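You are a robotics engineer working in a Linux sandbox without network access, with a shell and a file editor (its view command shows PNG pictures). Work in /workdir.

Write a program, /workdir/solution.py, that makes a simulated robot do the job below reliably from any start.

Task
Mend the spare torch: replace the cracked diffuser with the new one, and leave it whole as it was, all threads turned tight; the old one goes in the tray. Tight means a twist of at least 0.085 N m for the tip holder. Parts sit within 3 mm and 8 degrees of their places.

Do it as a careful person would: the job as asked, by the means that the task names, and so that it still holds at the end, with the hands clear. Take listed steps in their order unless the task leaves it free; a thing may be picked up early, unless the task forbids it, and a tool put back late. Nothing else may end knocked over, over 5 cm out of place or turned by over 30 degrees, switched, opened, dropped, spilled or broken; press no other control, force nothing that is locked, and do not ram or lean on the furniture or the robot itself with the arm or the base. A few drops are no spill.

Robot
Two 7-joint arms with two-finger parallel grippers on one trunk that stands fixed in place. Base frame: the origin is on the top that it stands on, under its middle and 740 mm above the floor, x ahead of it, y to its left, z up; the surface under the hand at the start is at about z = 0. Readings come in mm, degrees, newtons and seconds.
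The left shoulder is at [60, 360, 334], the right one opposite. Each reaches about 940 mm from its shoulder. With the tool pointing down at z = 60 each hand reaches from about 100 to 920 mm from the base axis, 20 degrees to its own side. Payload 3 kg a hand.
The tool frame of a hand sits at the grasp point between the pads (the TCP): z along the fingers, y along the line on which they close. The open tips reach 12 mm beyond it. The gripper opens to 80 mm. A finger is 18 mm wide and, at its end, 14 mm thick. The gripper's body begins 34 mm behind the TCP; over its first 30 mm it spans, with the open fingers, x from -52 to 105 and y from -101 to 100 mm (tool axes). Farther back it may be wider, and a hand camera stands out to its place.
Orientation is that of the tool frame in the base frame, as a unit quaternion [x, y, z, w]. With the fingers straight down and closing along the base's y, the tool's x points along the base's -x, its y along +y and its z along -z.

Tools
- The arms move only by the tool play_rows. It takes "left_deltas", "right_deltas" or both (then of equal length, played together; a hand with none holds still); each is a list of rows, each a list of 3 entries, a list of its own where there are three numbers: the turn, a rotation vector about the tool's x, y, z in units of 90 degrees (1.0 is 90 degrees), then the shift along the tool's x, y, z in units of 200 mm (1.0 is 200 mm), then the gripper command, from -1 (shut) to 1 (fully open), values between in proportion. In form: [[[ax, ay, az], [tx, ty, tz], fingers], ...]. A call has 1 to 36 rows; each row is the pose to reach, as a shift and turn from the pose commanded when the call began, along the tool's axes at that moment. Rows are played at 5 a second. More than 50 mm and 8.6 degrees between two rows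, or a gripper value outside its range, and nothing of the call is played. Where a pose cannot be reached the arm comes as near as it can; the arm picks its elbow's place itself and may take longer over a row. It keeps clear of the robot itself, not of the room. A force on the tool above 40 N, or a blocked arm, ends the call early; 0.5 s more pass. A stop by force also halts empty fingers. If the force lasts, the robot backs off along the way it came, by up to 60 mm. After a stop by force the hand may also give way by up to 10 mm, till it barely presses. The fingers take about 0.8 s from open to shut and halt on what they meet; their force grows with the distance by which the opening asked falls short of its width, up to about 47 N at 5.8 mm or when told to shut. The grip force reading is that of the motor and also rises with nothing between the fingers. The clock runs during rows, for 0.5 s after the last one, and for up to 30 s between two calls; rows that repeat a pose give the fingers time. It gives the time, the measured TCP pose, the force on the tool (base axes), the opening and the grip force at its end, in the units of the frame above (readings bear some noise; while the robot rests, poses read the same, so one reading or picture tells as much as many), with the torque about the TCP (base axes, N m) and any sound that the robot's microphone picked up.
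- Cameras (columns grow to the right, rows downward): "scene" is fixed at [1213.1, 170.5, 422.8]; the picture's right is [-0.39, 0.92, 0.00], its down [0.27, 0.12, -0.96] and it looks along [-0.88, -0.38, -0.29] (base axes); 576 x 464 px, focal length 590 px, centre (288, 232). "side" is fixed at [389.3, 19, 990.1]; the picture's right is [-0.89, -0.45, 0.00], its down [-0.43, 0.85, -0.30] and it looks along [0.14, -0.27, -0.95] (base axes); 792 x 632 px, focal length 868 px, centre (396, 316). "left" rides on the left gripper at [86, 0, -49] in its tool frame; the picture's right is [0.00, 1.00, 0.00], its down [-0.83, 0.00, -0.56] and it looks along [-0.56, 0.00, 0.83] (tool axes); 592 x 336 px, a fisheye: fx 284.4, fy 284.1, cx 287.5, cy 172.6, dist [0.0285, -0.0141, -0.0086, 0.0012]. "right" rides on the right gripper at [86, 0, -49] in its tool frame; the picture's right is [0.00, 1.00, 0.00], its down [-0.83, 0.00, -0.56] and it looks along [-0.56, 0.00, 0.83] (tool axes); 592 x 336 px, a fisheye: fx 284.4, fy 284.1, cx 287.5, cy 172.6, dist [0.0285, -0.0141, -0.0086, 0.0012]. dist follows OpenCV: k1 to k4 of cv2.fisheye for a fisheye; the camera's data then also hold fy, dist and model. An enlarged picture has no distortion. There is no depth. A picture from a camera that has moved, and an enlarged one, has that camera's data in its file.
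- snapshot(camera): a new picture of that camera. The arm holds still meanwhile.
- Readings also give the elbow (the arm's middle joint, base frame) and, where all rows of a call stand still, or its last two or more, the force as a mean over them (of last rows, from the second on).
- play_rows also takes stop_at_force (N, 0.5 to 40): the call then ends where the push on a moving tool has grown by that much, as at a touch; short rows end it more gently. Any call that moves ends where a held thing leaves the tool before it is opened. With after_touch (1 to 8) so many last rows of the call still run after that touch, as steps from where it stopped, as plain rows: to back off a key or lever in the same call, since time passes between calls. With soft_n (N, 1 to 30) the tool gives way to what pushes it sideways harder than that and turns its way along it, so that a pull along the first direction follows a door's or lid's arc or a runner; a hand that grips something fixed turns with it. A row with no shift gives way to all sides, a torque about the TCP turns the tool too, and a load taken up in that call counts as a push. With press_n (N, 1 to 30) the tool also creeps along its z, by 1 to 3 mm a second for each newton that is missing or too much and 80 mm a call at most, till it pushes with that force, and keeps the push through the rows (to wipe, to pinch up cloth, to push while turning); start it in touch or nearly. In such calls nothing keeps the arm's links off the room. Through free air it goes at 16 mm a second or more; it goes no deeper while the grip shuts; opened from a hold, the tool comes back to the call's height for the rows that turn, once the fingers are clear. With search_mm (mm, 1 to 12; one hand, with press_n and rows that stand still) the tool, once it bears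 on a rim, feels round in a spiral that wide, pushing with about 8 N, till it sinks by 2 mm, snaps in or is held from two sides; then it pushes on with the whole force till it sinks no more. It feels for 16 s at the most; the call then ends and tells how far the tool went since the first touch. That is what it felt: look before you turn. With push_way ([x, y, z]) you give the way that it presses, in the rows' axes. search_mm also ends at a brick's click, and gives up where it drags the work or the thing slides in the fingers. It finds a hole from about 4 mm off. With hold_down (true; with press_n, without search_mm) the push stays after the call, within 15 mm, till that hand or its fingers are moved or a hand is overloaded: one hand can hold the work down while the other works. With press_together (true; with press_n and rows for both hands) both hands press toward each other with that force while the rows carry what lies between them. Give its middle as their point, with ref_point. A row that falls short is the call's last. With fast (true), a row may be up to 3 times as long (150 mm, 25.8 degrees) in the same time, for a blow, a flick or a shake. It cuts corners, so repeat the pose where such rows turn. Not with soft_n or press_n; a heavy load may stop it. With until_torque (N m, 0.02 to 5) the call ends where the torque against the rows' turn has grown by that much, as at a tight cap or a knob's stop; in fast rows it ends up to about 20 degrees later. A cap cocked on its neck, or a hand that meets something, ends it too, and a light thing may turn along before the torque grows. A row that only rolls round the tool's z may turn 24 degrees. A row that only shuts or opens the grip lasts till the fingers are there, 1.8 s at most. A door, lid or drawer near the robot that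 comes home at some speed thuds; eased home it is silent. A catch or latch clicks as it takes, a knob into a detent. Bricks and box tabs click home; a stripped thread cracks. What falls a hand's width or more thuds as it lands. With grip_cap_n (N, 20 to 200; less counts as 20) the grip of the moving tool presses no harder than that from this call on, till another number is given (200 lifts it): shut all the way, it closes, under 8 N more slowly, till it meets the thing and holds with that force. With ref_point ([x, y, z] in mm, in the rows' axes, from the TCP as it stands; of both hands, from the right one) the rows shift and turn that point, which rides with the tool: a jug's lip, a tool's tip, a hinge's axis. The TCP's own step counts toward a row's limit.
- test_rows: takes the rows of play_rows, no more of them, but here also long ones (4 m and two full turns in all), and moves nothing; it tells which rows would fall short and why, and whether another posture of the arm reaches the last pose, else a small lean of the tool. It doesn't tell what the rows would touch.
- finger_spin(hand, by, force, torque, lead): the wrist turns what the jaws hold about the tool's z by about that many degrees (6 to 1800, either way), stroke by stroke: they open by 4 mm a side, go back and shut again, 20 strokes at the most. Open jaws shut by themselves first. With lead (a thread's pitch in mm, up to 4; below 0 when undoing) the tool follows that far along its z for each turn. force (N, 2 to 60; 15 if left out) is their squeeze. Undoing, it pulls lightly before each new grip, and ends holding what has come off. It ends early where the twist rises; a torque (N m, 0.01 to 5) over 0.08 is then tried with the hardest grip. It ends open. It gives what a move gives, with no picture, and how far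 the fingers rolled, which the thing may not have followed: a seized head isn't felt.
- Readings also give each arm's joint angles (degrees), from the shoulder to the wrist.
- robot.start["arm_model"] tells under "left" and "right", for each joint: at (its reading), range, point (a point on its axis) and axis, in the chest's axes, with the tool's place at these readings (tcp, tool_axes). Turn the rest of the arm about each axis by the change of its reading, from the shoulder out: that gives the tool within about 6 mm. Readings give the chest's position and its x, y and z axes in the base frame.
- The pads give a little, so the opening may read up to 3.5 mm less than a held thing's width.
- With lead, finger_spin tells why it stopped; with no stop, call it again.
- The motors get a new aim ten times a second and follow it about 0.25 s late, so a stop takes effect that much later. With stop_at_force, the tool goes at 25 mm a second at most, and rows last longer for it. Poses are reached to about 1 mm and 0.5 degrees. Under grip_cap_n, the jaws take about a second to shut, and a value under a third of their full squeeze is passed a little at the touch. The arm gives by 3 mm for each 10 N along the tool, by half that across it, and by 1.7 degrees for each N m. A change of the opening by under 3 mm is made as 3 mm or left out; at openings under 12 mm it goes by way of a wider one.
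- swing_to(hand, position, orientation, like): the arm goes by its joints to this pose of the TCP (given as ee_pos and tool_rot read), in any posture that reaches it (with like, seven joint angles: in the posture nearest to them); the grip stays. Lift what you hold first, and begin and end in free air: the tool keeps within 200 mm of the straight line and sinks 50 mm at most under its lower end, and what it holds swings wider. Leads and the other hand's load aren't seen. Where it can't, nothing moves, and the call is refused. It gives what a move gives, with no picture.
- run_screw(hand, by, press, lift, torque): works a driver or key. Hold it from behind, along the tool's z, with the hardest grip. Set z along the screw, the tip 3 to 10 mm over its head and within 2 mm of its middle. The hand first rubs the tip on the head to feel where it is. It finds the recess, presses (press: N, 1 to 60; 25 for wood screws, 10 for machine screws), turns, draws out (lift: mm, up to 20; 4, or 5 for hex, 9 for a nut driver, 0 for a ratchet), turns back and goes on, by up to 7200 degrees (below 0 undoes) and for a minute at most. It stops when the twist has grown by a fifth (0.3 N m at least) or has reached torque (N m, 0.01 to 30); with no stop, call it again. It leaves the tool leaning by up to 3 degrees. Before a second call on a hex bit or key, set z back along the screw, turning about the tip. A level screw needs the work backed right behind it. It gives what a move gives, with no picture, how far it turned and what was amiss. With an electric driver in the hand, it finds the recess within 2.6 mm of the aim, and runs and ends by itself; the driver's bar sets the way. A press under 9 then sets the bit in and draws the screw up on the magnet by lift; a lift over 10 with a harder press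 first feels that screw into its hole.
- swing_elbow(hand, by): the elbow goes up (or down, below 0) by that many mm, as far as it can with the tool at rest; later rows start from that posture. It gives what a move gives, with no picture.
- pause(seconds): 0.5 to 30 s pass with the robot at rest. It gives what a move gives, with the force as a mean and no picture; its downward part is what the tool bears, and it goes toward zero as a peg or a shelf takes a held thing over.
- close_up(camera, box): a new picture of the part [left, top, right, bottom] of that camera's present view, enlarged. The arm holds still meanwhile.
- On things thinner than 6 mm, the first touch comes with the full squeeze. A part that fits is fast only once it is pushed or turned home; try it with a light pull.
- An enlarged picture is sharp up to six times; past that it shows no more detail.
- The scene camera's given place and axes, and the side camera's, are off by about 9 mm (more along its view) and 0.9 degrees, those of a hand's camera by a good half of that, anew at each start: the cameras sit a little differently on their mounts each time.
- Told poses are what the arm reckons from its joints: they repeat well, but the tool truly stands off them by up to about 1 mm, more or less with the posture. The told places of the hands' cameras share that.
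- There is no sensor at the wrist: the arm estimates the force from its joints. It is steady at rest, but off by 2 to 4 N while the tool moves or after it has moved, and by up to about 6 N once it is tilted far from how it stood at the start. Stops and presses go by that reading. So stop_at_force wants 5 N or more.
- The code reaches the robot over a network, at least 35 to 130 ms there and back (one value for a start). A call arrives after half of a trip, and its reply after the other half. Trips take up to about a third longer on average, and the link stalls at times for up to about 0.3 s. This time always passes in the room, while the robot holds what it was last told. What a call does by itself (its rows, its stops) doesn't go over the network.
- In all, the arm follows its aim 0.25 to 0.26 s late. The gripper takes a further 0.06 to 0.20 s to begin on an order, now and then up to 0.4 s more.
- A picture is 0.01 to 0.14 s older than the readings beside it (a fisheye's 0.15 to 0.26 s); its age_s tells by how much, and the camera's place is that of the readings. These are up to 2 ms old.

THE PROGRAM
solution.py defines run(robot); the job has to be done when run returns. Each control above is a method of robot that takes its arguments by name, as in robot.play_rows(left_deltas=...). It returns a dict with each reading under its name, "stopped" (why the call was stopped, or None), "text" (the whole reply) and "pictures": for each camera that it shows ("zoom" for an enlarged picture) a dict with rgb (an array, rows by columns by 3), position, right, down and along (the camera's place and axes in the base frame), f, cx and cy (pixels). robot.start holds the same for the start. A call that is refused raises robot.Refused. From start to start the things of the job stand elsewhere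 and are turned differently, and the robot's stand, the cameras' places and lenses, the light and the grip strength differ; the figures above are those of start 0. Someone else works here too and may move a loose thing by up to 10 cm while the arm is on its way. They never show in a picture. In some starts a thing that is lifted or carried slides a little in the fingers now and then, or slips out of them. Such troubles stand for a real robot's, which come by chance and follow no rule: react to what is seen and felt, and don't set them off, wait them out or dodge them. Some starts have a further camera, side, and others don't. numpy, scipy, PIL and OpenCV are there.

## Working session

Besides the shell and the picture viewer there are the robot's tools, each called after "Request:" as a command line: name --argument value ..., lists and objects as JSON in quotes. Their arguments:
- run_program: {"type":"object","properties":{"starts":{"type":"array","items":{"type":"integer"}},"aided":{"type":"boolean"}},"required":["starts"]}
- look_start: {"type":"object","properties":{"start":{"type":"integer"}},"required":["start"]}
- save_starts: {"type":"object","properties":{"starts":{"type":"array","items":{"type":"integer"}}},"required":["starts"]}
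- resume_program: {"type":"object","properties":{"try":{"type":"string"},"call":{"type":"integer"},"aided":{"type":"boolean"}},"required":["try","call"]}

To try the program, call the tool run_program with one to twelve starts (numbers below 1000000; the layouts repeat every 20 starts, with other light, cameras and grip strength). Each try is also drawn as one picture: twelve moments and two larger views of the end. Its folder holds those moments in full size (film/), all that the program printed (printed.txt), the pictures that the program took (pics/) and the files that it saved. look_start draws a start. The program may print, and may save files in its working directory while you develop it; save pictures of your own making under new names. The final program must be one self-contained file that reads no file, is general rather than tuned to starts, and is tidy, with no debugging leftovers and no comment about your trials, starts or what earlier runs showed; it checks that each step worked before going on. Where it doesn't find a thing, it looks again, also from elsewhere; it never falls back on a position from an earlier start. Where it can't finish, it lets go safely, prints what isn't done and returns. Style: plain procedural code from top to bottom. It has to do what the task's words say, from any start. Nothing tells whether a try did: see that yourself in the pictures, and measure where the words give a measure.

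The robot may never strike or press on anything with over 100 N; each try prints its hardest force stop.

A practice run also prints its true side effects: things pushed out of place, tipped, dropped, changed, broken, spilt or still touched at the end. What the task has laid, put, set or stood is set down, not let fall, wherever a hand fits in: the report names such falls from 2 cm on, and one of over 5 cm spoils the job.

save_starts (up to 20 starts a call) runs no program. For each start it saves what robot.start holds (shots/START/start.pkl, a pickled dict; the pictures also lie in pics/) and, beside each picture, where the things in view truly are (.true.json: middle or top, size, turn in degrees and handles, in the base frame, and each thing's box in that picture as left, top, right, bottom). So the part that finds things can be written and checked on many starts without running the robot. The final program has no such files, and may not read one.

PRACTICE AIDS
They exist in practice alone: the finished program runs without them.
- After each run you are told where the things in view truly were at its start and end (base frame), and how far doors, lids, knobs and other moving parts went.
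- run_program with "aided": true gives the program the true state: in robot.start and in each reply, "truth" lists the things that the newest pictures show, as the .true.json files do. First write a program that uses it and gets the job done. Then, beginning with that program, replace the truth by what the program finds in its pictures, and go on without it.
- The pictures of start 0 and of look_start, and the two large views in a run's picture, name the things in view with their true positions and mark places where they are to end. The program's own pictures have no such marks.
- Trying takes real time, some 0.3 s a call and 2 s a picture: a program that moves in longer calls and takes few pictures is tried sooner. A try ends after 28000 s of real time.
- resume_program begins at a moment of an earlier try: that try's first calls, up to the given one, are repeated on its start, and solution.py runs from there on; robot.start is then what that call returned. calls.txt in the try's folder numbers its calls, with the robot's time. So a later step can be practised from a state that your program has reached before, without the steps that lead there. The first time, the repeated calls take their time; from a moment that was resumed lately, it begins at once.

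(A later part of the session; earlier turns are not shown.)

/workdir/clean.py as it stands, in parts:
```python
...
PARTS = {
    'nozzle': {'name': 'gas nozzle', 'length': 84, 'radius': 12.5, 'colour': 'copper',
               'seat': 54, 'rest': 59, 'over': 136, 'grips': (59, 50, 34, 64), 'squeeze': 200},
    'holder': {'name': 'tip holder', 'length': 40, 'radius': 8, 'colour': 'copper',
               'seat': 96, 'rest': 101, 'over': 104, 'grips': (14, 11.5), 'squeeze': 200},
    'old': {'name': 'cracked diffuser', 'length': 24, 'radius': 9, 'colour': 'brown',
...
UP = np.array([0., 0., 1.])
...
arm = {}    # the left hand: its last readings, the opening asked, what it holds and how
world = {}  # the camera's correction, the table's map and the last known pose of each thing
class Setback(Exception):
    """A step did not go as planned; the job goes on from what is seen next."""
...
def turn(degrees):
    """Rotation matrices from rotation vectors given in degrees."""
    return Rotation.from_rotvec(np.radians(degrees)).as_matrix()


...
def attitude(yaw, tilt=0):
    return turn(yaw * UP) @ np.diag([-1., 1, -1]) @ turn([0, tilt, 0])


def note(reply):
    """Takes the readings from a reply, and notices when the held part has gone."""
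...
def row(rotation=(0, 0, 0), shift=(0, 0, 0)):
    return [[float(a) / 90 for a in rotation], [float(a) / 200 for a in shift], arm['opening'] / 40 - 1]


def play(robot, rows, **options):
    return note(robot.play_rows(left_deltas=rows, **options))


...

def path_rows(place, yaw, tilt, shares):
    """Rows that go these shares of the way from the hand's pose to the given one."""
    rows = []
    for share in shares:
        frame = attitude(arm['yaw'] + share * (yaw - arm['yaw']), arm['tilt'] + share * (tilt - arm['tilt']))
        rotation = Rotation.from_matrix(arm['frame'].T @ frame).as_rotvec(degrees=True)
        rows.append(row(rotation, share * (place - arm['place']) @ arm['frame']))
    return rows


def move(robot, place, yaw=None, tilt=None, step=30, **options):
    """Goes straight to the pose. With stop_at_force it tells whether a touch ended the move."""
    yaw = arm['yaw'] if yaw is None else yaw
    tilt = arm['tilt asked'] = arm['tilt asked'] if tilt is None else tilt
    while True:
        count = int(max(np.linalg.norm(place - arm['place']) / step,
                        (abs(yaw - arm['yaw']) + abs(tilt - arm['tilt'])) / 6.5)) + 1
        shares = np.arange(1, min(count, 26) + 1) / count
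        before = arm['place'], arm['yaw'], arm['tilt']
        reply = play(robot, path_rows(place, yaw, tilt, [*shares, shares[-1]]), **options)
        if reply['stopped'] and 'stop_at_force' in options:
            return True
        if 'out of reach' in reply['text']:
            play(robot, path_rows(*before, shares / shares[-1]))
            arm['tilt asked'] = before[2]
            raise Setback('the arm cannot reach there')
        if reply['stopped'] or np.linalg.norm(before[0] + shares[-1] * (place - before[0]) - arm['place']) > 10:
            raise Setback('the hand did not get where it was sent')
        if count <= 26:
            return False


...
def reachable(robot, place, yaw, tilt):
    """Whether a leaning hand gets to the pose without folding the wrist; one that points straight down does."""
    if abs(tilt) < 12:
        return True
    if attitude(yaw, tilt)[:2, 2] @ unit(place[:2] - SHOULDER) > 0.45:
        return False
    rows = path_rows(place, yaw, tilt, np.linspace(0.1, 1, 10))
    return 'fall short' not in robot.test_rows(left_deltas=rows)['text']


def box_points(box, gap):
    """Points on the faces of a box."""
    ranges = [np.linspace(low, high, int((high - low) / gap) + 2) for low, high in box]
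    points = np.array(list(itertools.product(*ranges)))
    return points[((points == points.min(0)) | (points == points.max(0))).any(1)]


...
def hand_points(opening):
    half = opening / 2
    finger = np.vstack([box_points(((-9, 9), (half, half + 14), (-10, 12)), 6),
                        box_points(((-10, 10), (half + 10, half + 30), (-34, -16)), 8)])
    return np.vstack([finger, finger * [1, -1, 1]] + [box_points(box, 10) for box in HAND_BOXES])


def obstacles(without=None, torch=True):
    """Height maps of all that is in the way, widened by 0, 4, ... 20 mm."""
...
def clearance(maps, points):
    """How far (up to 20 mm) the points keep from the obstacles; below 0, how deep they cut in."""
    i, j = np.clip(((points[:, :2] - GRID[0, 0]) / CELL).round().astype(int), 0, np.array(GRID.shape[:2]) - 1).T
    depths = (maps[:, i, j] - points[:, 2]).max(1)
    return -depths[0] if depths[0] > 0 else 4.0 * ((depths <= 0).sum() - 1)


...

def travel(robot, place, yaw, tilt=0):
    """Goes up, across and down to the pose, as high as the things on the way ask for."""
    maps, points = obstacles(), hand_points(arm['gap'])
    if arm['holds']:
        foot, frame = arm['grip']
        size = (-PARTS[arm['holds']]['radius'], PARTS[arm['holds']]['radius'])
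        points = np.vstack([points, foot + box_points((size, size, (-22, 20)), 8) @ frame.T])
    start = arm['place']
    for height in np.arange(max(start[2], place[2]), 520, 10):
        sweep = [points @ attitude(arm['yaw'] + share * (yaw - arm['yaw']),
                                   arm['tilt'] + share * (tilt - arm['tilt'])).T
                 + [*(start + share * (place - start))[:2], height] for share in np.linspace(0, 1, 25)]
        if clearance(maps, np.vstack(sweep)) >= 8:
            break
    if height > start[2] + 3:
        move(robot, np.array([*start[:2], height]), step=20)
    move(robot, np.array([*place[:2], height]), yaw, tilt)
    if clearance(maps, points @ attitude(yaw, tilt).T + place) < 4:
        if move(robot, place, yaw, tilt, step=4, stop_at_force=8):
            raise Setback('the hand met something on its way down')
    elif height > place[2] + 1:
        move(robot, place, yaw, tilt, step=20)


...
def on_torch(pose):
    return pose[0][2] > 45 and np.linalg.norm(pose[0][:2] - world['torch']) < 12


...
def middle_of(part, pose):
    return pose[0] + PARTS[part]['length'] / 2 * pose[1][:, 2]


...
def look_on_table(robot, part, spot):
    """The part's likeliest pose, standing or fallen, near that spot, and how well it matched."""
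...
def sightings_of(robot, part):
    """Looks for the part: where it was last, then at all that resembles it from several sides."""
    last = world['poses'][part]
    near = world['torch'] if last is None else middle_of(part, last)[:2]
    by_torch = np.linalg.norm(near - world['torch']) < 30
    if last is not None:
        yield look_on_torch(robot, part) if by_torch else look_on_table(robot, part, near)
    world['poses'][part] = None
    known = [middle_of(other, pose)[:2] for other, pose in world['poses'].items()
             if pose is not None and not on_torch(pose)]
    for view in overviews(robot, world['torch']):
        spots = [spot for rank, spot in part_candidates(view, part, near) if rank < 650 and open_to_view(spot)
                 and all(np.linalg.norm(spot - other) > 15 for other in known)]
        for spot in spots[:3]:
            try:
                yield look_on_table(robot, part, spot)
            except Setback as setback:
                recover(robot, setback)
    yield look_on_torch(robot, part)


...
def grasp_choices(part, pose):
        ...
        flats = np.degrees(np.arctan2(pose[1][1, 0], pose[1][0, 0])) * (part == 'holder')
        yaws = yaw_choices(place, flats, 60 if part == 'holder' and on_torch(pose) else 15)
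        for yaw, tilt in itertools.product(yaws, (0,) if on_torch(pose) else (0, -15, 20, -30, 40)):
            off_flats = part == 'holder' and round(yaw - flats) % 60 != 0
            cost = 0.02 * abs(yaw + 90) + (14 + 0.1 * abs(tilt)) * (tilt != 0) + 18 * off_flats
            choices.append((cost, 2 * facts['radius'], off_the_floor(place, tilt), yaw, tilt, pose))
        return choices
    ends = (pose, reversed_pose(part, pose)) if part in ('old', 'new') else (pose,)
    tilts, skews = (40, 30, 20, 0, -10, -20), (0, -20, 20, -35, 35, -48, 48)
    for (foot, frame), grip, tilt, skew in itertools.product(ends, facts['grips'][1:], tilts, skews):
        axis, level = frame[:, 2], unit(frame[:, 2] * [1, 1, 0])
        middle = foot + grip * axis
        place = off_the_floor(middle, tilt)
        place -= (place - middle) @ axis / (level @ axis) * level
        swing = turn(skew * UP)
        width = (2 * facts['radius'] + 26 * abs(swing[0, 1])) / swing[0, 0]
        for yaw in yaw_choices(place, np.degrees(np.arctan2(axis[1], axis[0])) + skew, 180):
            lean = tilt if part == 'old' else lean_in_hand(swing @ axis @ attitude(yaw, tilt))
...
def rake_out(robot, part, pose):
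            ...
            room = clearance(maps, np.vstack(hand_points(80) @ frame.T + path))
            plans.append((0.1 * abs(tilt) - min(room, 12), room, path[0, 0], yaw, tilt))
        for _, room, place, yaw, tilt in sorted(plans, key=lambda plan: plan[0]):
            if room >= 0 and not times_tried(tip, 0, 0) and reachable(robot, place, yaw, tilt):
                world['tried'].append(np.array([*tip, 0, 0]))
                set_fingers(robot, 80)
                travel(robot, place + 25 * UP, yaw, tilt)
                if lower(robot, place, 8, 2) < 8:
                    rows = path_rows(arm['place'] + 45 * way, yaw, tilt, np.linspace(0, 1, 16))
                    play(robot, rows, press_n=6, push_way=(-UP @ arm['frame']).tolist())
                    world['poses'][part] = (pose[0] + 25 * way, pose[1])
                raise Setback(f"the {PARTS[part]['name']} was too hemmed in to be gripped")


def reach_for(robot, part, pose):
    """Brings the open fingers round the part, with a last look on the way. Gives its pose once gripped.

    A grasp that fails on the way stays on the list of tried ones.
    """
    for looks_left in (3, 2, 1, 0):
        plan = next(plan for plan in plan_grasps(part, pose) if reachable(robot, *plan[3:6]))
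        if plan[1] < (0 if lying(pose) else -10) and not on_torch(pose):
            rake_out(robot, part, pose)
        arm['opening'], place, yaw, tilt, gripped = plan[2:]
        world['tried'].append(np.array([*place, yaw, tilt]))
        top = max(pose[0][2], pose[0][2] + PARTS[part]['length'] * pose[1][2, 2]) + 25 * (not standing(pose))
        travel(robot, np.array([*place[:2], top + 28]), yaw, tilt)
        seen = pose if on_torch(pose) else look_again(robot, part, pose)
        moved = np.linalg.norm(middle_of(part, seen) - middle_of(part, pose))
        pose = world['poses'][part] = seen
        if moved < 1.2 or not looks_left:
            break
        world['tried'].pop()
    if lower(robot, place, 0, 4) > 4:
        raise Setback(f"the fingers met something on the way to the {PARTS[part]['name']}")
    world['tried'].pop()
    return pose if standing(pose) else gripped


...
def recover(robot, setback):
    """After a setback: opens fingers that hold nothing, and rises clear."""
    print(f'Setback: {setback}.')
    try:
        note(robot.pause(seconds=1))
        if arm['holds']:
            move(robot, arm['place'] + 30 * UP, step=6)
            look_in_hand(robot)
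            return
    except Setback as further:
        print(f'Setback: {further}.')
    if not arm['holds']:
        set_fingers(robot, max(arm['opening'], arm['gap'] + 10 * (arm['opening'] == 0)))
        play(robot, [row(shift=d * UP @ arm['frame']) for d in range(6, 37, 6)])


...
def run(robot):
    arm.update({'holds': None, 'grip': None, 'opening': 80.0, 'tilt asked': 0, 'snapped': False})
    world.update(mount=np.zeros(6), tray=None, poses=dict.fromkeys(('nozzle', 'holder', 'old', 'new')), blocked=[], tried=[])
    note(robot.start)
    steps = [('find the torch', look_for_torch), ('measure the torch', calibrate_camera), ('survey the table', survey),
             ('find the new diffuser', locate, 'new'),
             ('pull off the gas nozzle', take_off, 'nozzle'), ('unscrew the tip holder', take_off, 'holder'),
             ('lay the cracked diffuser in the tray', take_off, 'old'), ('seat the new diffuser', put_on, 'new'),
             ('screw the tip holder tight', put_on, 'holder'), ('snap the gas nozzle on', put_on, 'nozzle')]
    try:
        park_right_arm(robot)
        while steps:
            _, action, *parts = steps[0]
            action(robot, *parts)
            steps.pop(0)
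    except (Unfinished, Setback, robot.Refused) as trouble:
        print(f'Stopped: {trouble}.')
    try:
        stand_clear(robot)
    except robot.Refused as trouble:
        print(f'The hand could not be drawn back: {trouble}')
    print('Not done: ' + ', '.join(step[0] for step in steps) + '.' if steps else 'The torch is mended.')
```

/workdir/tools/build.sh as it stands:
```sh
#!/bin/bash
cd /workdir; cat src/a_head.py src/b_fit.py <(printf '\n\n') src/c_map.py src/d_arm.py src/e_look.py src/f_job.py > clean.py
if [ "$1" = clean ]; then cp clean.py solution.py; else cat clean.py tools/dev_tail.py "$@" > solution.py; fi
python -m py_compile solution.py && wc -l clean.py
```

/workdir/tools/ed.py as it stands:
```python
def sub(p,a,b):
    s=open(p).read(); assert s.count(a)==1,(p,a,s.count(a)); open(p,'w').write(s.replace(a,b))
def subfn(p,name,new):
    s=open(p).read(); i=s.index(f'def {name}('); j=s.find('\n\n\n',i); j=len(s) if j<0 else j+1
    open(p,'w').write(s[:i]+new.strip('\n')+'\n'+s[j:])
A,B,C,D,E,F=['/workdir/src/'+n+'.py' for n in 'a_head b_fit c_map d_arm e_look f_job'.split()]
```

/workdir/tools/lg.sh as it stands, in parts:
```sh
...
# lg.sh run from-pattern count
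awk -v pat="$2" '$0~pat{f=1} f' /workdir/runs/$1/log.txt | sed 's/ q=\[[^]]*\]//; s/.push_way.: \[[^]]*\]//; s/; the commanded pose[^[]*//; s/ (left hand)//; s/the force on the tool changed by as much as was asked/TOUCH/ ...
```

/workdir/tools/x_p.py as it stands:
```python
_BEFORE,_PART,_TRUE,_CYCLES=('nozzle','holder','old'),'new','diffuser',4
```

View /tmp/a.png

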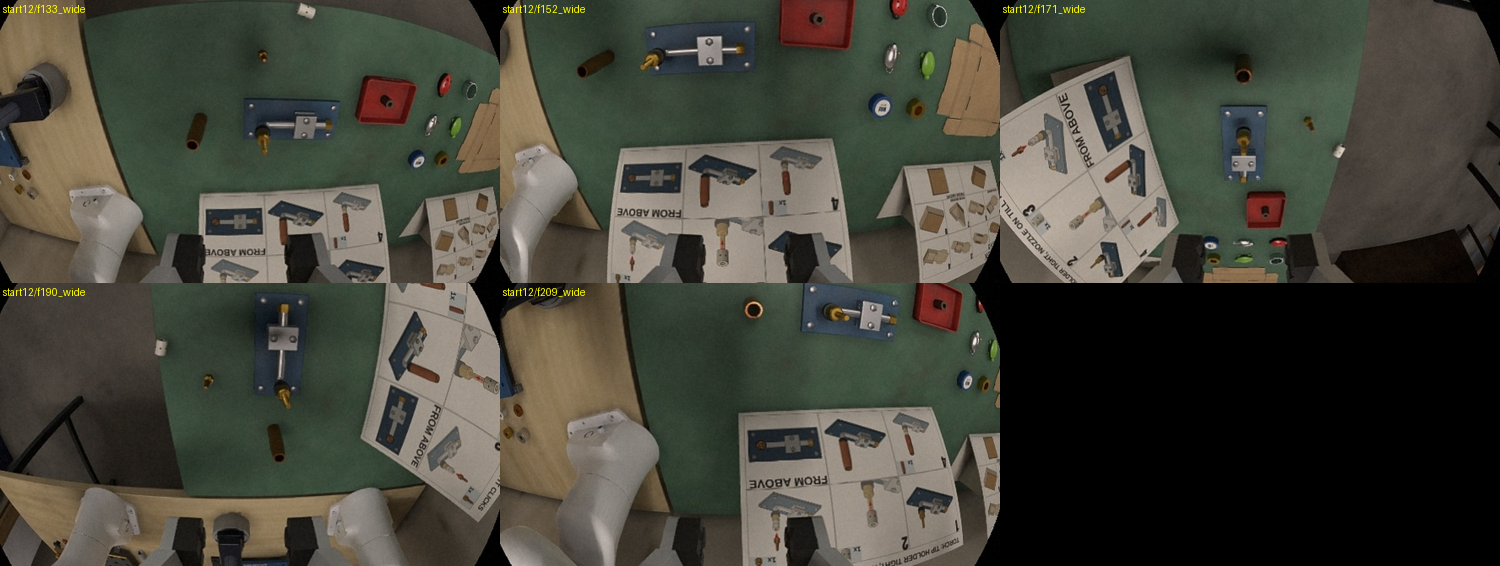

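```bash
cd /workdir; cp -r src src_bak029; python - <<'EOF'
exec(open('tools/ed.py').read())
subfn(D,'path_rows','''def hand_pose():
    return np.array([*arm['place'], arm['yaw'], arm['tilt']])


def rows_through(poses):
    """Rows that take the hand through the poses, each given as (x, y, z, yaw, tilt)."""
    turns = Rotation.from_matrix([arm['frame'].T @ attitude(*pose[3:]) for pose in poses]).as_rotvec(degrees=True)
    return [row(rotation, (pose[:3] - arm['place']) @ arm['frame']) for rotation, pose in zip(turns, poses)]


def route(place, yaw, tilt, count):
    """Poses on the way to this one, so many to a leg: a leaning hand straightens up for a wide turn."""
    start, end = hand_pose(), np.array([*place, yaw, tilt])
    bends = [pose * [1, 1, 1, 1, 0] for pose in (start, end) if abs(pose[4]) > 12 and abs(yaw - arm['yaw']) > 30]
    return np.vstack([np.linspace(a, b, count + 1)[1:] for a, b in itertools.pairwise([start, *bends, end])])
''')
subfn(D,'move','''def move(robot, place, yaw=None, tilt=None, step=30, **options):
    """Goes straight to the pose. With stop_at_force it tells whether a touch ended the move."""
    yaw = arm['yaw'] if yaw is None else yaw
    tilt = arm['tilt asked'] = arm['tilt asked'] if tilt is None else tilt
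    while True:
        start, end = hand_pose(), np.array([*place, yaw, tilt])
        count = int(max(np.linalg.norm(place - arm['place']) / step, abs(end - start)[3:].sum() / 6.5)) + 1
        poses = np.linspace(start, end, count + 1)[1:27]
        reply = play(robot, rows_through([*poses, poses[-1]]), **options)
        if reply['stopped'] and 'stop_at_force' in options:
            return True
        if 'out of reach' in reply['text']:
            play(robot, rows_through(np.linspace(hand_pose(), start, len(poses) + 1)))
            arm['tilt asked'] = start[4]
            raise Setback('the arm cannot reach there')
        if reply['stopped'] or np.linalg.norm(poses[-1, :3] - arm['place']) > 10:
            raise Setback('the hand did not get where it was sent')
        if count <= 26:
            return False
''')
sub(D,'''    rows = path_rows(place, yaw, tilt, np.linspace(0.1, 1, 10))
    return 'fall short' not in robot.test_rows(left_deltas=rows)['text']
''','''    return 'fall short' not in robot.test_rows(left_deltas=rows_through(route(place, yaw, tilt, 10)))['text']
''')
subfn(D,'travel','''def travel(robot, place, yaw, tilt=0):
    """Goes up, across and down to the pose, as high as the things on the way ask for."""
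    maps, points = obstacles(), hand_points(arm['gap'])
    if arm['holds']:
        facts, (foot, frame) = PARTS[arm['holds']], arm['grip']
        size = (-facts['radius'], facts['radius'])
        points = np.vstack([points, foot + box_points((size, size, (-22, facts['length'])), 8) @ frame.T])
    sweep = np.vstack([points @ attitude(*pose[3:]).T + [*pose[:2], 0]
                       for pose in (hand_pose(), *route(place, yaw, tilt, 24))])
    height = max(arm['place'][2], place[2])
    while height < 480 and clearance(maps, sweep + height * UP) < 8:
        height += 10
    if height > arm['place'][2] + 3:
        move(robot, np.array([*arm['place'][:2], height]), step=20)
    for pose in route(place, yaw, tilt, 1):
        move(robot, np.array([*pose[:2], height]), *pose[3:])
    if clearance(maps, points @ attitude(yaw, tilt).T + place) < 4:
        if move(robot, place, yaw, tilt, step=4, stop_at_force=8):
            raise Setback('the hand met something on its way down')
    elif height > place[2] + 1:
        move(robot, place, yaw, tilt, step=20)
''')
sub(F,"""rows = path_rows(arm['place'] + 45 * way, yaw, tilt, np.linspace(0, 1, 16))""","""rows = rows_through(route(arm['place'] + 45 * way, yaw, tilt, 15))""")
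sub(F,"""    tilts, skews = (40, 30, 20, 0, -10, -20), (0, -20, 20, -35, 35, -48, 48)
""","""    tilts, skews = (40, 30, 20, 0, -10, -20), (0, -20, 20) + (-35, 35, -48, 48) * (part == 'nozzle')
""")
sub(F,"""        raise Setback(f"the fingers met something on the way to the {PARTS[part]['name']}")
    world['tried'].pop()
""","""        raise Setback(f"the fingers met something on the way to the {PARTS[part]['name']}")
""")
sub(F,"""    A grasp that fails on the way stays on the list of tried ones.
""","""    The grasp goes on the list of tried ones, so that another is chosen if it fails.
""")
sub(F,"""        play(robot, [row(shift=d * UP @ arm['frame']) for d in range(6, 37, 6)])
""","""        if arm['place'][2] < 200:
            play(robot, [row(shift=d * UP @ arm['frame']) for d in range(6, 37, 6)])
""")
sub(E,"""        for spot in spots[:3]:
            try:
                yield look_on_table(robot, part, spot)
            except Setback as setback:
""","""        note(robot.swing_elbow(hand='left', by=100))
        for spot in spots[:3]:
            try:
                sighting = look_on_table(robot, part, spot)
                known += [spot] * (sighting[1] < 0.35)
                yield sighting
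            except Setback as setback:
""")
EOF
grep -n "path_rows" src/*.py tools/x_*.py; tools/build.sh tools/x_cycle.py tools/x_p.py; python --version
```

```text
tools/x_drag.py:12:        r=play(robot,path_rows(arm['place']+50*way,yaw,tilt,np.linspace(0,1,16)),press_n=press); z2=arm['place'][2]
1204 clean.py
Python 3.13.15
```

```bash
cd /workdir; python - <<'EOF'
exec(open('tools/ed.py').read())
sub(E,"""                sighting = look_on_table(robot, part, spot)
                known += [spot] * (sighting[1] < 0.35)
                yield sighting
""","""                pose, match = look_on_table(robot, part, spot)
                if match < 0.35:
                    ruled_out.append(spot)
                yield pose, match
""")
sub(E,"""    known = [middle_of(other, pose)[:2] for other, pose in world['poses'].items()
             if pose is not None and not on_torch(pose)]
""","""    ruled_out = [middle_of(other, pose)[:2] for other, pose in world['poses'].items()
                 if pose is not None and not on_torch(pose)]
""")
sub(E,"> 15 for other in known)]","> 15 for other in ruled_out)]")
sub(F,"""            action(robot, *parts)
            steps.pop(0)
""","""            action(robot, *parts)
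            steps.pop(0)
            world['tried'].clear()
""")
EOF
tools/build.sh tools/x_cycle.py tools/x_p.py
```

```text
1206 clean.py
```

Request:
run_program --starts '[7,12,15,18,5]' --aided true

```text
start 7: the program ran to its end; ended at 1626 s after 709 calls; force stops 0; side effects: none; picture: runs/030_start7/film.png
truly, at the start (base frame, mm): diffuser middle [365.0, -138.0, 12.0], turned 124.0 degrees; tip holder middle [425.0, -90.0, 116.0], turned -180.0 degrees; gas nozzle middle [425.0, -90.0, 96.0], turned -180.0 degrees; scrap tray top [655.0, -40.0, 4.0], turned -180.0 degrees; leaflet middle [579.0, -413.0, 133.0], turned 180.0 degrees; tray middle [655.0, -40.0, 12.0], turned -180.0 degrees; wax tin middle [800.0, -180.0, 10.0], turned -180.0 degrees
truly, at the end (base frame, mm): diffuser middle [425.0, -89.0, 84.0], turned 75.0 degrees; tip holder middle [317.0, -68.0, 20.0], turned 90.0 degrees; gas nozzle middle [434.0, 26.0, 42.0], turned 176.0 degrees; cracked diffuser middle [654.0, -39.0, 16.0], turned 180.0 degrees; scrap tray top [655.0, -40.0, 4.0], turned -180.0 degrees; tray middle [655.0, -40.0, 12.0], turned -180.0 degrees; leaflet middle [579.0, -413.0, 133.0], turned 180.0 degrees
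cycle 0: off at [ 366. -137.   12.] axis [0. 0. 1.]
Setback: the new diffuser slipped out of the fingers.
Setback: the new diffuser is no longer where it was.
cycle 0: on, 133 s, truth [425.0, -90.0, 84.0]
Setback: the new diffuser slipped out of the fingers.
cycle 1: off at [ 423. -120.   19.] axis [0. 0. 1.]
Setback: the new diffuser is no longer where it was.
cycle 1: on, 751 s, truth [425.0, -89.0, 84.0]
Setback: the new diffuser slipped out of the fingers.
cycle 2: off at [ 486. -241.    8.] axis [-0.84 -0.54  0.  ]
Setback: the new diffuser did not go onto the torch.
Setback: the new diffuser cannot be held upright over the torch with this grip.
Setback: something is in the way of setting the part down.
Setback: the arm cannot reach there.
Setback: the arm cannot reach there.
cycle 2: on, 349 s, truth [424.0, -90.0, 84.0]
Setback: the new diffuser slipped out of the fingers.
cycle 3: off at [ 426. -206.   12.] axis [0. 0. 1.]
cycle 3: on, 108 s, truth [425.0, -89.0, 84.0]

start 12: the program ran to its end; ended at 735 s after 372 calls; force stops 0; side effects: none; picture: runs/030_start12/film.png
truly, at the start (base frame, mm): diffuser middle [465.0, -208.0, 12.0], turned -171.0 degrees; tip holder middle [425.0, -90.0, 116.0], turned -180.0 degrees; gas nozzle middle [425.0, -90.0, 96.0], turned -180.0 degrees; scrap tray top [655.0, -40.0, 4.0], turned -180.0 degrees; leaflet middle [513.0, -363.0, 133.0], turned -177.0 degrees
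truly, at the end (base frame, mm): diffuser middle [425.0, -90.0, 84.0], turned -47.0 degrees; tip holder middle [424.0, 25.0, 20.0], turned 60.0 degrees; gas nozzle middle [318.0, -90.0, 42.0], turned 135.0 degrees; cracked diffuser middle [655.0, -39.0, 16.0], turned 180.0 degrees; scrap tray top [655.0, -40.0, 4.0], turned -180.0 degrees; leaflet middle [513.0, -363.0, 133.0], turned -177.0 degrees; tray middle [655.0, -40.0, 12.0], turned -180.0 degrees
cycle 0: off at [ 465. -208.   12.] axis [0. 0. 1.]
Setback: the new diffuser slipped out of the fingers.
cycle 0: on, 68 s, truth [425.0, -89.0, 84.0]
Setback: the new diffuser slipped out of the fingers.
cycle 1: off at [448. -55.  19.] axis [0. 0. 1.]
Setback: the new diffuser is no longer where it was.
Setback: the new diffuser was too hemmed in to be gripped.
cycle 1: on, 198 s, truth [425.0, -90.0, 84.0]
Setback: the new diffuser slipped out of the fingers.
cycle 2: off at [506.  28.  12.] axis [0. 0. 1.]
Setback: the new diffuser is no longer where it was.
cycle 2: on, 114 s, truth [425.0, -90.0, 84.0]
Setback: the new diffuser slipped out of the fingers.
cycle 3: off at [506.  26.  12.] axis [0. 0. 1.]
cycle 3: on, 70 s, truth [425.0, -90.0, 84.0]

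start 15: the program ran to its end; ended at 763 s after 377 calls; force stops 0; side effects: none; picture: runs/030_start15/film.png
truly, at the start (base frame, mm): diffuser middle [340.0, -126.0, 12.0], turned 117.0 degrees; tip holder middle [425.0, -140.0, 116.0], turned -180.0 degrees; gas nozzle middle [425.0, -140.0, 96.0], turned -180.0 degrees; scrap tray top [655.0, -90.0, 4.0], turned -180.0 degrees; leaflet middle [521.0, -346.0, 133.0], turned -178.0 degrees
truly, at the end (base frame, mm): diffuser middle [425.0, -140.0, 84.0], turned -105.0 degrees; tip holder middle [300.0, -50.0, 20.0], turned 120.0 degrees; gas nozzle middle [444.0, -24.0, 42.0], turned -180.0 degrees; cracked diffuser middle [654.0, -90.0, 16.0], turned 180.0 degrees; scrap tray top [655.0, -90.0, 4.0], turned -180.0 degrees; leaflet middle [521.0, -346.0, 133.0], turned -178.0 degrees; tray middle [655.0, -90.0, 12.0], turned -180.0 degrees
cycle 0: off at [ 340. -126.   12.] axis [0. 0. 1.]
Setback: the new diffuser slipped out of the fingers.
cycle 0: on, 77 s, truth [424.0, -140.0, 84.0]
Setback: the new diffuser slipped out of the fingers.
cycle 1: off at [ 396. -150.   19.] axis [0. 0. 1.]
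cycle 1: on, 202 s, truth [424.0, -140.0, 84.0]
Setback: the new diffuser slipped out of the fingers.
cycle 2: off at [ 274. -187.   12.] axis [0. 0. 1.]
cycle 2: on, 96 s, truth [425.0, -140.0, 84.0]
Setback: the new diffuser slipped out of the fingers.
cycle 3: off at [ 275. -187.   12.] axis [0. 0. 1.]
cycle 3: on, 96 s, truth [425.0, -140.0, 84.0]

start 18: the program ran to its end; ended at 844 s after 374 calls; force stops 0; side effects: none; picture: runs/030_start18/film.png
truly, at the start (base frame, mm): diffuser middle [585.0, -30.0, 12.0], turned 171.0 degrees; tip holder middle [425.0, -190.0, 116.0], turned -180.0 degrees; gas nozzle middle [425.0, -190.0, 96.0], turned -180.0 degrees; scrap tray top [655.0, -140.0, 4.0], turned -180.0 degrees; leaflet middle [444.0, -506.0, 133.0], turned -176.0 degrees; tray middle [655.0, -140.0, 12.0], turned -180.0 degrees; ladybird middle [799.0, -93.0, 10.0], turned -100.0 degrees; mouse middle [802.0, -189.0, 11.0], turned -95.0 degrees
truly, at the end (base frame, mm): diffuser middle [424.0, -397.0, 12.0], turned 129.0 degrees; tip holder middle [425.0, -74.0, 20.0], turned 60.0 degrees; gas nozzle middle [318.0, -190.0, 42.0], turned 135.0 degrees; cracked diffuser middle [655.0, -139.0, 16.0], turned -180.0 degrees; scrap tray top [655.0, -140.0, 4.0], turned -180.0 degrees; tray middle [655.0, -140.0, 12.0], turned -180.0 degrees; leaflet middle [444.0, -506.0, 133.0], turned -176.0 degrees
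cycle 0: off at [584. -30.  12.] axis [0. 0. 1.]
Setback: the new diffuser slipped out of the fingers.
cycle 0: on, 73 s, truth [425.0, -189.0, 84.0]
Setback: the new diffuser slipped out of the fingers.
cycle 1: off at [ 421. -262.   12.] axis [0. 0. 1.]
cycle 1: on, 73 s, truth [425.0, -190.0, 84.0]
Setback: the new diffuser slipped out of the fingers.
cycle 2: off at [ 418. -304.   12.] axis [0. 0. 1.]
cycle 2: on, 74 s, truth [425.0, -189.0, 84.0]
Setback: the new diffuser slipped out of the fingers.
FAILED the new diffuser was not found

start 5: the program ran to its end; ended at 1048 s after 525 calls; force stops 0; side effects: none; picture: runs/030_start5/film.png
truly, at the start (base frame, mm): diffuser middle [394.0, 12.0, 12.0], turned -121.0 degrees; tip holder middle [425.0, -90.0, 116.0], turned -180.0 degrees; gas nozzle middle [425.0, -90.0, 96.0], turned -180.0 degrees; scrap tray top [655.0, -40.0, 4.0], turned -180.0 degrees; leaflet middle [358.0, -260.0, 133.0], turned 177.0 degrees; tray middle [655.0, -40.0, 12.0], turned -180.0 degrees; ladybird middle [799.0, 7.0, 10.0], turned -100.0 degrees
truly, at the end (base frame, mm): diffuser middle [654.0, -184.0, 12.0], turned -120.0 degrees; tip holder middle [476.0, 25.0, 20.0], turned 120.0 degrees; gas nozzle middle [286.0, -86.0, 42.0], turned -180.0 degrees; cracked diffuser middle [654.0, -40.0, 16.0], turned -180.0 degrees; scrap tray top [655.0, -40.0, 4.0], turned -180.0 degrees; tray middle [655.0, -40.0, 12.0], turned -180.0 degrees; wax tin middle [800.0, -180.0, 10.0], turned -180.0 degrees; mouse middle [802.0, -89.0, 11.0], turned -95.0 degrees; candleholder middle [890.0, -180.0, 10.0], turned -170.0 degrees; ladybird middle [799.0, 7.0, 10.0], turned -100.0 degrees; leaflet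 middle [358.0, -260.0, 133.0], turned 177.0 degrees; turtle middle [891.0, -89.0, 10.0], turned -80.0 degrees; napkin ring middle [890.0, 12.0, 10.0], turned -180.0 degrees
cycle 0: off at [394.  12.  12.] axis [0. 0. 1.]
Setback: the new diffuser slipped out of the fingers.
cycle 0: on, 66 s, truth [425.0, -89.0, 84.0]
Setback: the new diffuser slipped out of the fingers.
cycle 1: off at [ 647. -183.   12.] axis [0. 0. 1.]
cycle 1: on, 74 s, truth [425.0, -89.0, 84.0]
Setback: the new diffuser slipped out of the fingers.
Setback: the arm cannot reach there.
Setback: the arm cannot reach there.
Setback: the arm cannot reach there.
Setback: the arm cannot reach there.
Setback: the arm cannot reach there.
Setback: the arm cannot reach there.
cycle 2: off at [ 647. -183.   12.] axis [0. 0. 1.]
cycle 2: on, 204 s, truth [425.0, -89.0, 84.0]
Setback: the new diffuser slipped out of the fingers.
cycle 3: off at [ 654. -184.   12.] axis [0. 0. 1.]
Setback: the arm cannot reach there.
Setback: the arm cannot reach there.
Setback: the arm cannot reach there.
Setback: the arm cannot reach there.
Setback: the arm cannot reach there.
Setback: the arm cannot reach there.
Setback: the arm cannot reach there.
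Setback: the arm cannot reach there.
Setback: the arm cannot reach there.
Setback: the arm cannot reach there.
Setback: the arm cannot reach there.
Setback: the arm cannot reach there.
Setback: the arm cannot reach there.
Setback: the arm cannot reach there.
Setback: the arm cannot reach there.
Setback: the arm cannot reach there.
Setback: the arm cannot reach there.
Setback: the arm cannot reach there.
Setback: the arm cannot reach there.
Setback: the arm cannot reach there.
Setback: the arm cannot reach there.
Setback: the arm cannot reach there.
Setback: the arm cannot reach there.
Setback: the arm cannot reach there.
FAILED the new diffuser could not be put on
Setback: the arm cannot reach there.
Setback: the arm cannot reach there.
Setback: the arm cannot reach there.
Setback: the arm cannot reach there.
Setback: the arm cannot reach there.
```

```bash
cd /workdir; grep -n -B5 -A4 "out of reach" runs/030_start5/log.txt | sed 's/; the commanded pose[^[]*//; s/ (left hand)//; s/play_rows //; s/ Tz=[^ ]*//; s/left hand out of reach, approached as far as the arm can/OOR/' | cut -c1-280 | head -70
```

```text
293-  #226 t=468.5 p=[648.7, -185.6, 48.9] yaw=-135.0 z=[ 0.04 -0.11] F=[-1.3, 0.5, -1.0] o=17.2 g=26.5 q=[41, 79, 4, 32, -5, 70, -91]   
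294-> look_in_hand [] t=468.5 call=226
295-   fit059 new (0, 1.5, 13.200000000000001, 0, 0, 0) -> [ 648.11 -186.25   27.61] ax [-0.11  0.14] spin 45.0 match 0.72 (0.3s)
296-   fit060 new (4.5, 0, 13.200000000000001, 0, 32, 0) -> [ 648.15 -186.2    27.53] ax [-0.5  -0.28] spin 45.0 match 0.75 (0.6s)
297-< in hand [-1.08 -0.07 21.69] lean -0.0 moved 0.3
298:  #229 t=473.6 p=[647.1, -183.7, 27.4] yaw=-134.9 z=[0.27 0.24] F=[0.0, 0.5, -0.4] o=17.2 g=26.5 q=[42, 85, 2, 24, -2, 71, -92] {'stop_at_force': 7}  ['OOR: row 12 (row 12: the arm is stretched; short by 3.0 mm and 0.0 degrees)']
299-  #230 t=477.7 p=[648.8, -186.1, 49.7] yaw=-135.3 z=[0.11 0.04] F=[0.1, -0.6, -1.7] o=17.2 g=26.8 q=[43, 79, 0, 32, 0, 69, -92]   
300-> recover [] t=477.7 call=230
301-  #232 t=481.2 p=[649.0, -186.5, 79.4] yaw=-135.3 z=[-0.41  0.08] F=[1.2, -1.2, -0.3] o=17.2 g=26.9 q=[42, 76, 1, 33, -1, 72, -92]   
302-> look_in_hand [] t=481.2 call=232
--
308-  #236 t=485.6 p=[648.4, -185.3, 50.1] yaw=-135.3 z=[-0.21 -0.09] F=[-0.4, -0.1, -0.1] o=17.2 g=26.8 q=[42, 79, 2, 32, -1, 70, -92]   
309-> look_in_hand [] t=485.6 call=236
310-   fit063 new (0, 1.5, 13.200000000000001, 0, 0, 0) -> [ 647.62 -185.94   26.78] ax [0.15 0.14] spin 44.6 match 0.71 (0.3s)
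311-   fit064 new (4.5, 0, 13.200000000000001, 0, 32, 0) -> [ 647.69 -185.88   26.74] ax [-0.29 -0.25] spin 44.6 match 0.74 (0.6s)
312-< in hand [-0.92 -0.07 23.22] lean -0.0 moved 1.6
313:  #239 t=490.9 p=[647.1, -183.7, 25.2] yaw=-135.2 z=[-0.17 -0.19] F=[-1.5, 0.3, -0.2] o=17.2 g=26.6 q=[43, 82, 0, 29, 0, 69, -93] {'stop_at_force': 7}  ['OOR: row 14 (row 14: the arm is stretched; short by 3.0 mm and 0.0 degrees)']
314-  #240 t=495.3 p=[648.8, -185.3, 50.2] yaw=-135.2 z=[-0.17 -0.19] F=[0.5, 1.1, -0.4] o=17.2 g=26.6 q=[43, 79, 0, 32, 0, 70, -93]   
315-> recover [] t=495.3 call=240
316-  #242 t=498.6 p=[647.7, -185.5, 80.6] yaw=-135.2 z=[-0.17 -0.19] F=[0.3, -0.2, -0.9] o=17.2 g=26.2 q=[43, 73, 0, 38, 0, 69, -92]   
317-> look_in_hand [] t=498.6 call=242
--
323-  #246 t=503.4 p=[648.8, -185.5, 51.7] yaw=-119.7 z=[0.2  0.12] F=[-0.1, 0.9, -0.9] o=17.2 g=26.7 q=[43, 78, -2, 33, 1, 69, -77]   
324-> look_in_hand [] t=503.4 call=246
325-   fit067 new (0, 1.5, 13.200000000000001, 0, 0, 0) -> [ 648.32 -186.39   28.31] ax [-0.13 -0.11] spin 0.2 match 0.64 (0.3s)
326-   fit068 new (4.5, 0, 13.200000000000001, 0, 32, 0) -> [ 648.33 -186.34   28.22] ax [-0.41 -0.6 ] spin 0.2 match 0.66 (0.5s)
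327-< in hand [-0.99 -0.07 23.29] lean 0.0 moved 0.0
328:  #249 t=509.1 p=[646.8, -183.2, 23.8] yaw=-119.7 z=[-0.24 -0.27] F=[0.9, 0.8, 0.2] o=17.2 g=26.8 q=[42, 84, 1, 26, -1, 70, -77] {'stop_at_force': 7}  ['OOR: row 16 (row 16: the arm is stretched; short by 4.0 mm and 0.0 degrees)']
329-  #250 t=513.4 p=[648.8, -185.9, 51.2] yaw=-119.7 z=[0.2  0.12] F=[0.2, 1.2, 0.0] o=17.2 g=26.3 q=[43, 79, 0, 31, 0, 70, -77]   
330-> recover [] t=513.4 call=250
331-  #252 t=516.9 p=[648.6, -185.8, 81.9] yaw=-119.7 z=[0.2  0.12] F=[-1.2, 0.4, -1.0] o=17.2 g=26.4 q=[43, 73, 0, 38, 0, 69, -77]   
332-> look_in_hand [] t=516.9 call=252
--
338-  #256 t=521.6 p=[648.5, -184.5, 50.7] yaw=-120.3 z=[-0.27  0.24] F=[-1.9, 1.2, -0.4] o=17.2 g=26.8 q=[43, 80, 0, 30, 0, 71, -77]   
339-> look_in_hand [] t=521.6 call=256
340-   fit071 new (0, 1.5, 13.200000000000001, 0, 0, 0) -> [ 647.98 -185.37   27.72] ax [ 0.2  -0.15] spin 59.7 match 0.66 (0.2s)
341-   fit072 new (4.5, 0, 13.200000000000001, 0, 32, 0) -> [ 647.96 -185.36   27.56] ax [-0.14 -0.74] spin 59.7 match 0.68 (0.6s)
342-< in hand [-0.99 -0.01 23.28] lean 0.0 moved 0.1
343:  #259 t=527.3 p=[647.1, -183.8, 22.8] yaw=-120.3 z=[ 0.06 -0.1 ] F=[-0.5, 0.0, 1.9] o=17.2 g=26.5 q=[43, 84, 1, 26, -1, 70, -77] {'stop_at_force': 7}  ['OOR: row 16 (row 16: the arm is stretched; short by 3.0 mm and 0.0 degrees)']
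344-  #260 t=531.5 p=[648.2, -184.7, 50.4] yaw=-120.3 z=[ 0.16 -0.04] F=[-1.3, 1.0, -2.0] o=17.2 g=26.5 q=[43, 77, 0, 35, 0, 68, -77]   
345-> recover [] t=531.5 call=260
346-  #262 t=535.0 p=[648.3, -184.8, 79.5] yaw=-120.3 z=[0. 0.] F=[0.3, 0.9, -0.6] o=17.2 g=26.4 q=[43, 72, 0, 39, 0, 68, -77]   
347-> look_in_hand [] t=535.0 call=262
--
353-  #266 t=539.3 p=[648.5, -185.1, 51.9] yaw=-119.7 z=[-0.17  0.3 ] F=[-0.2, 1.2, -0.2] o=17.2 g=26.3 q=[43, 81, 0, 28, -1, 72, -77]   
354-> look_in_hand [] t=539.3 call=266
355-   fit075 new (0, 1.5, 13.200000000000001, 0, 0, 0) -> [ 647.91 -185.79   28.74] ax [ 0.18 -0.29] spin 0.2 match 0.65 (0.2s)
356-   fit076 new (4.5, 0, 13.200000000000001, 0, 32, 0) -> [ 647.96 -185.68   28.72] ax [-0.04 -0.72] spin 0.2 match 0.67 (0.6s)
357-< in hand [-0.96 -0.04 23.25] lean 0.0 moved 0.1
358:  #269 t=544.7 p=[647.6, -183.8, 27.0] yaw=-119.7 z=[-0.1  -0.06] F=[0.9, 0.6, -0.2] o=17.2 g=26.2 q=[43, 83, 1, 28, -1, 69, -77] {'stop_at_force': 7}  ['OOR: row 14 (row 14: the arm is stretched; short by 3.0 mm and 0.0 degrees)']
359-  #270 t=549.0 p=[648.4, -184.9, 52.3] yaw=-119.7 z=[ 0.06 -0.1 ] F=[-1.1, 0.8, -2.0] o=17.2 g=26.7 q=[43, 77, 1, 35, -1, 68, -77]   
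360-> recover [] t=549.0 call=270
361-  #272 t=552.4 p=[648.0, -184.8, 82.4] yaw=-119.7 z=[-0.17  0.3 ] F=[-1.0, 0.1, -1.5] o=17.2 g=26.0 q=[43, 73, 1, 38, -1, 70, -77]   
362-> look_in_hand [] t=552.4 call=272
--
368-  #276 t=556.8 p=[648.4, -184.7, 50.9] yaw=-120.2 z=[ 0.06 -0.1 ] F=[-0.5, -0.5, -0.7] o=17.2 g=26.2 q=[42, 77, 1, 35, -1, 68, -77]   
369-> look_in_hand [] t=556.8 call=276
370-   fit079 new (0, 1.5, 13.200000000000001, 0, 0, 0) -> [ 647.96 -185.65   28.01] ax [-0.25  0.24] spin 59.8 match 0.66 (0.3s)
371-   fit080 new (4.5, 0, 13.200000000000001, 0, 32, 0) -> [ 647.93 -185.69   27.78] ax [-0.68 -0.42] spin 59.8 match 0.69 (0.6s)
372-< in hand [-1.06 -0.06 23.39] lean 0.0 moved 0.1
373:  #279 t=561.5 p=[647.4, -183.6, 33.2] yaw=-120.3 z=[-0.17  0.3 ] F=[-0.5, 0.5, -0.6] o=17.2 g=26.6 q=[43, 82, 0, 28, 0, 70, -77] {'stop_at_force': 7}  ['OOR: row 11 (row 11: the arm is stretched; short by 3.0 mm and 0.0 degrees)']
374-  #280 t=565.9 p=[648.5, -184.6, 51.3] yaw=-120.1 z=[0. 0.] F=[-0.2, 0.4, -0.3] o=17.2 g=27.2 q=[43, 77, 0, 34, 0, 68, -78]   
375-> recover [] t=565.9 call=280
376-  #282 t=569.4 p=[648.2, -184.4, 80.4] yaw=-120.1 z=[0. 0.] F=[-0.4, 0.8, -1.5] o=17.2 g=26.6 q=[43, 72, 0, 39, 0, 69, -78]   
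377-> look_in_hand [] t=569.4 call=282
--
383-  #286 t=573.8 p=[648.8, -185.1, 51.6] yaw=-120.1 z=[0. 0.] F=[-1.9, 0.8, -0.6] o=17.2 g=26.6 q=[43, 78, 0, 33, 0, 69, -77]   
384-> look_in_hand [] t=573.8 call=286
385-   fit083 new (0, 1.5, 13.200000000000001, 0, 0, 0) -> [ 648.16 -185.98   28.18] ax [0.02 0.04] spin 59.8 match 0.63 (0.3s)
386-   fit084 new (4.5, 0, 13.200000000000001, 0, 32, 0) -> [ 648.17 -185.92   28.08] ax [-0.28 -0.44] spin 59.8 match 0.66 (0.6s)
```

```bash
cd /workdir; grep -n -B3 -A1 "out of reach" runs/030_start7/log.txt | sed 's/; the commanded pose[^[]*//; s/ (left hand)//; s/play_rows //; s/ Tz=[^ ]*//; s/left hand out of reach, approached as far as the arm can/OOR/' | cut -c1-280 | head -30; grep -h "swing_elbow" runs/030_start*/log.txt | cut -c1-250 | head -8
```

```text
179-  #147 t=361.1 p=[365.3, -137.0, 249.9] yaw=-0.2 z=[-0.11  0.  ] F=[-0.7, 0.0, -0.5] o=35.9 g=0.0 q=[74, 12, -16, 117, 4, 52, 55]   
180-  #148 t=364.7 p=[394.7, 19.9, 330.9] yaw=-89.8 z=[-0.    0.16] F=[0.1, 0.3, 0.2] o=35.9 g=0.0 q=[70, -13, -24, 132, -6, 60, -40]   
181-   wide039
182:  #151 swing_elbow t=367.6 p=[394.7, 19.8, 330.8] yaw=-89.7 z=[-0.    0.16] F=[0.0, 0.5, 0.1] o=35.9 g=0.0 q=[70, -13, -24, 132, -6, 60, -40] {'by': 100}  ['OOR: row 1']
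183-  #152 t=369.8 p=[294.5, -125.1, 330.3] yaw=-90.2 z=[ 0.16 -0.  ] F=[-0.1, 0.3, 0.6] o=35.9 g=0.1 q=[77, -1, -12, 120, 0, 61, -26]   
--
249-  #199 t=446.1 p=[425.0, -89.0, 250.2] yaw=-90.2 z=[0.   0.16] F=[-0.2, 1.4, 1.4] o=35.9 g=0.0 q=[69, 11, -18, 118, 4, 52, -42]   
250-  #200 t=448.0 p=[395.2, 20.5, 329.9] yaw=-90.0 z=[0.16 0.  ] F=[-1.2, 1.0, 0.1] o=35.9 g=0.0 q=[66, -12, -19, 132, -5, 60, -41]   
251-   wide056
252:  #203 swing_elbow t=451.0 p=[395.1, 20.2, 329.8] yaw=-90.1 z=[0.08 0.08] F=[-1.1, 1.0, -0.1] o=35.9 g=0.1 q=[66, -12, -19, 132, -5, 60, -41] {'by': 100}  ['OOR: row 1']
253-  #204 t=453.2 p=[419.5, -137.5, 330.1] yaw=-90.1 z=[0.08 0.08] F=[-0.5, 0.3, 1.4] o=35.9 g=0.1 q=[71, 12, -18, 104, 4, 65, -39]   
--
281-  #223 t=516.0 p=[423.5, -119.9, 250.0] yaw=-0.3 z=[0.12 0.23] F=[-0.1, 1.2, 0.7] o=35.9 g=0.1 q=[84, 17, -34, 112, 11, 54, 45]   
282-  #224 t=519.7 p=[395.2, 20.3, 330.2] yaw=-90.0 z=[-0.16  0.  ] F=[-0.3, 0.2, -0.1] o=35.9 g=0.0 q=[84, -15, -36, 132, -10, 60, -37]   
283-   wide075
284:  #227 swing_elbow t=522.4 p=[395.2, 20.2, 330.2] yaw=-90.0 z=[-0.16  0.  ] F=[-0.4, 0.0, -0.3] o=35.9 g=0.1 q=[84, -15, -36, 132, -10, 60, -37] {'by': 100}  ['OOR: row 1']
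285-  #228 t=524.6 p=[414.2, -128.5, 329.6] yaw=-89.9 z=[-0.16 -0.  ] F=[-0.2, 1.2, 0.7] o=35.9 g=0.1 q=[84, 11, -32, 106, 7, 64, -40]   
--
310-  #247 t=589.9 p=[552.3, -61.7, 250.4] yaw=-0.0 z=[-0.11  0.23] F=[-0.7, 0.8, 0.0] o=35.9 g=0.1 q=[83, 31, -50, 100, 27, 62, 24]   
311-  #248 t=593.6 p=[545.5, -109.1, 329.4] yaw=-90.1 z=[0.16 0.16] F=[0.4, 0.1, 1.4] o=35.9 g=0.0 q=[73, 27, -36, 87, 16, 71, -55]   
312-   wide094
313:  #251 swing_elbow t=597.0 p=[545.5, -109.5, 329.9] yaw=-90.0 z=[0.16 0.  ] F=[-0.4, 0.0, 1.5] o=35.9 g=0.1 q=[63, 24, -24, 88, 10, 70, -52] {'by': 100}  ['OOR: row 1']
314-  #252 t=598.9 p=[414.6, -122.7, 329.4] yaw=-90.0 z=[0.16 0.16] F=[0.8, 1.1, 0.1] o=35.9 g=0.0 q=[72, 9, -20, 108, 3, 64, -38]   
--
331-  #265 t=642.7 p=[551.7, -117.2, 250.5] yaw=0.0 z=[0.23 0.23] F=[0.8, 0.3, -0.1] o=35.9 g=0.0 q=[71, 32, -33, 90, 19, 63, 33]   
332-  #266 t=645.4 p=[315.5, -89.2, 330.7] yaw=0.1 z=[-0.11 -0.23] F=[0.1, -0.1, -0.3] o=35.9 g=0.0 q=[91, -6, -30, 125, -3, 60, 63]   
333-   wide107
334:  #269 swing_elbow t=648.9 p=[315.7, -89.3, 330.5] yaw=0.1 z=[-0.23 -0.23] F=[0.0, -0.1, -0.4] o=35.9 g=0.0 q=[91, -6, -30, 125, -3, 60, 63] {'by': 100}  ['OOR: row 1']
335-  #270 t=652.7 p=[426.5, -121.5, 330.6] yaw=-90.0 z=[-0.08  0.24] F=[-0.8, 0.8, 1.1] o=35.9 g=0.0 q=[84, 12, -34, 106, 7, 65, -42]   
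--
  #178 swing_elbow t=384.9 p=[394.9, 19.3, 330.3] yaw=-89.8 z=[-0.24  0.08] F=[0.0, 0.3, 0.7] Tz=-0.14 o=35.9 g=0.1 q=[55, -12, -9, 132, -2, 60, -43] {'by': 100}  ['left hand out of reach, approached as far as the arm can: row 1']
  #295 swing_elbow t=617.5 p=[394.4, 20.0, 329.8] yaw=-89.8 z=[ 0.08 -0.08] F=[1.0, -0.9, -0.5] Tz=-0.04 o=35.9 g=0.0 q=[53, -12, -7, 132, -2, 59, -43] {'by': 100}  ['left hand out of reach, approached as far as the arm can: row 1']
  #182 swing_elbow t=399.6 p=[396.1, -29.5, 328.9] yaw=-90.4 z=[-0.   -0.16] F=[0.3, -2.6, 0.3] Tz=-0.07 o=36.0 g=0.0 q=[69, -6, -19, 125, -2, 60, -40] {'by': 100}  ['left hand out of reach, approached as far as the arm can: row 1']
  #206 swing_elbow t=470.2 p=[544.9, -160.9, 329.6] yaw=-89.8 z=[0.49 0.16] F=[0.2, -1.5, -0.6] Tz=-0.01 o=36.0 g=0.1 q=[61, 32, -19, 76, 10, 74, -48] {'by': 100}  ['left hand out of reach, approached as far as the arm can: row 1']
  #276 swing_elbow t=553.7 p=[394.6, -80.3, 330.5] yaw=-89.8 z=[-0.65 -0.  ] F=[0.3, -1.3, -0.7] Tz=-0.02 o=36.0 g=0.0 q=[51, 1, 2, 117, 0, 62, -37] {'by': 100}  ['left hand out of reach, approached as far as the arm can: row 1']
  #300 swing_elbow t=627.2 p=[545.3, -209.5, 330.4] yaw=-89.8 z=[0.08 0.24] F=[0.8, -1.3, 0.1] Tz=-0.21 o=36.0 g=0.1 q=[50, 41, -1, 59, 1, 80, -41] {'by': 100}  ['left hand out of reach, approached as far as the arm can: row 1']
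  #318 swing_elbow t=676.9 p=[315.8, -189.9, 331.1] yaw=0.1 z=[-0.11 -0.  ] F=[1.0, -0.8, 0.4] Tz=0.04 o=36.0 g=0.0 q=[79, 10, -15, 106, 3, 64, 63] {'by': 100}  ['left hand out of reach, approached as far as the arm can: row 1']
  #343 swing_elbow t=755.5 p=[483.9, -130.0, 329.5] yaw=-179.8 z=[-0.34 -0.12] F=[1.6, -0.8, -0.2] Tz=0.12 o=36.0 g=0.0 q=[49, 18, 0, 95, 0, 67, -131] {'by': 100}  ['left hand out of reach, approached as far as the arm can: row 1']
```

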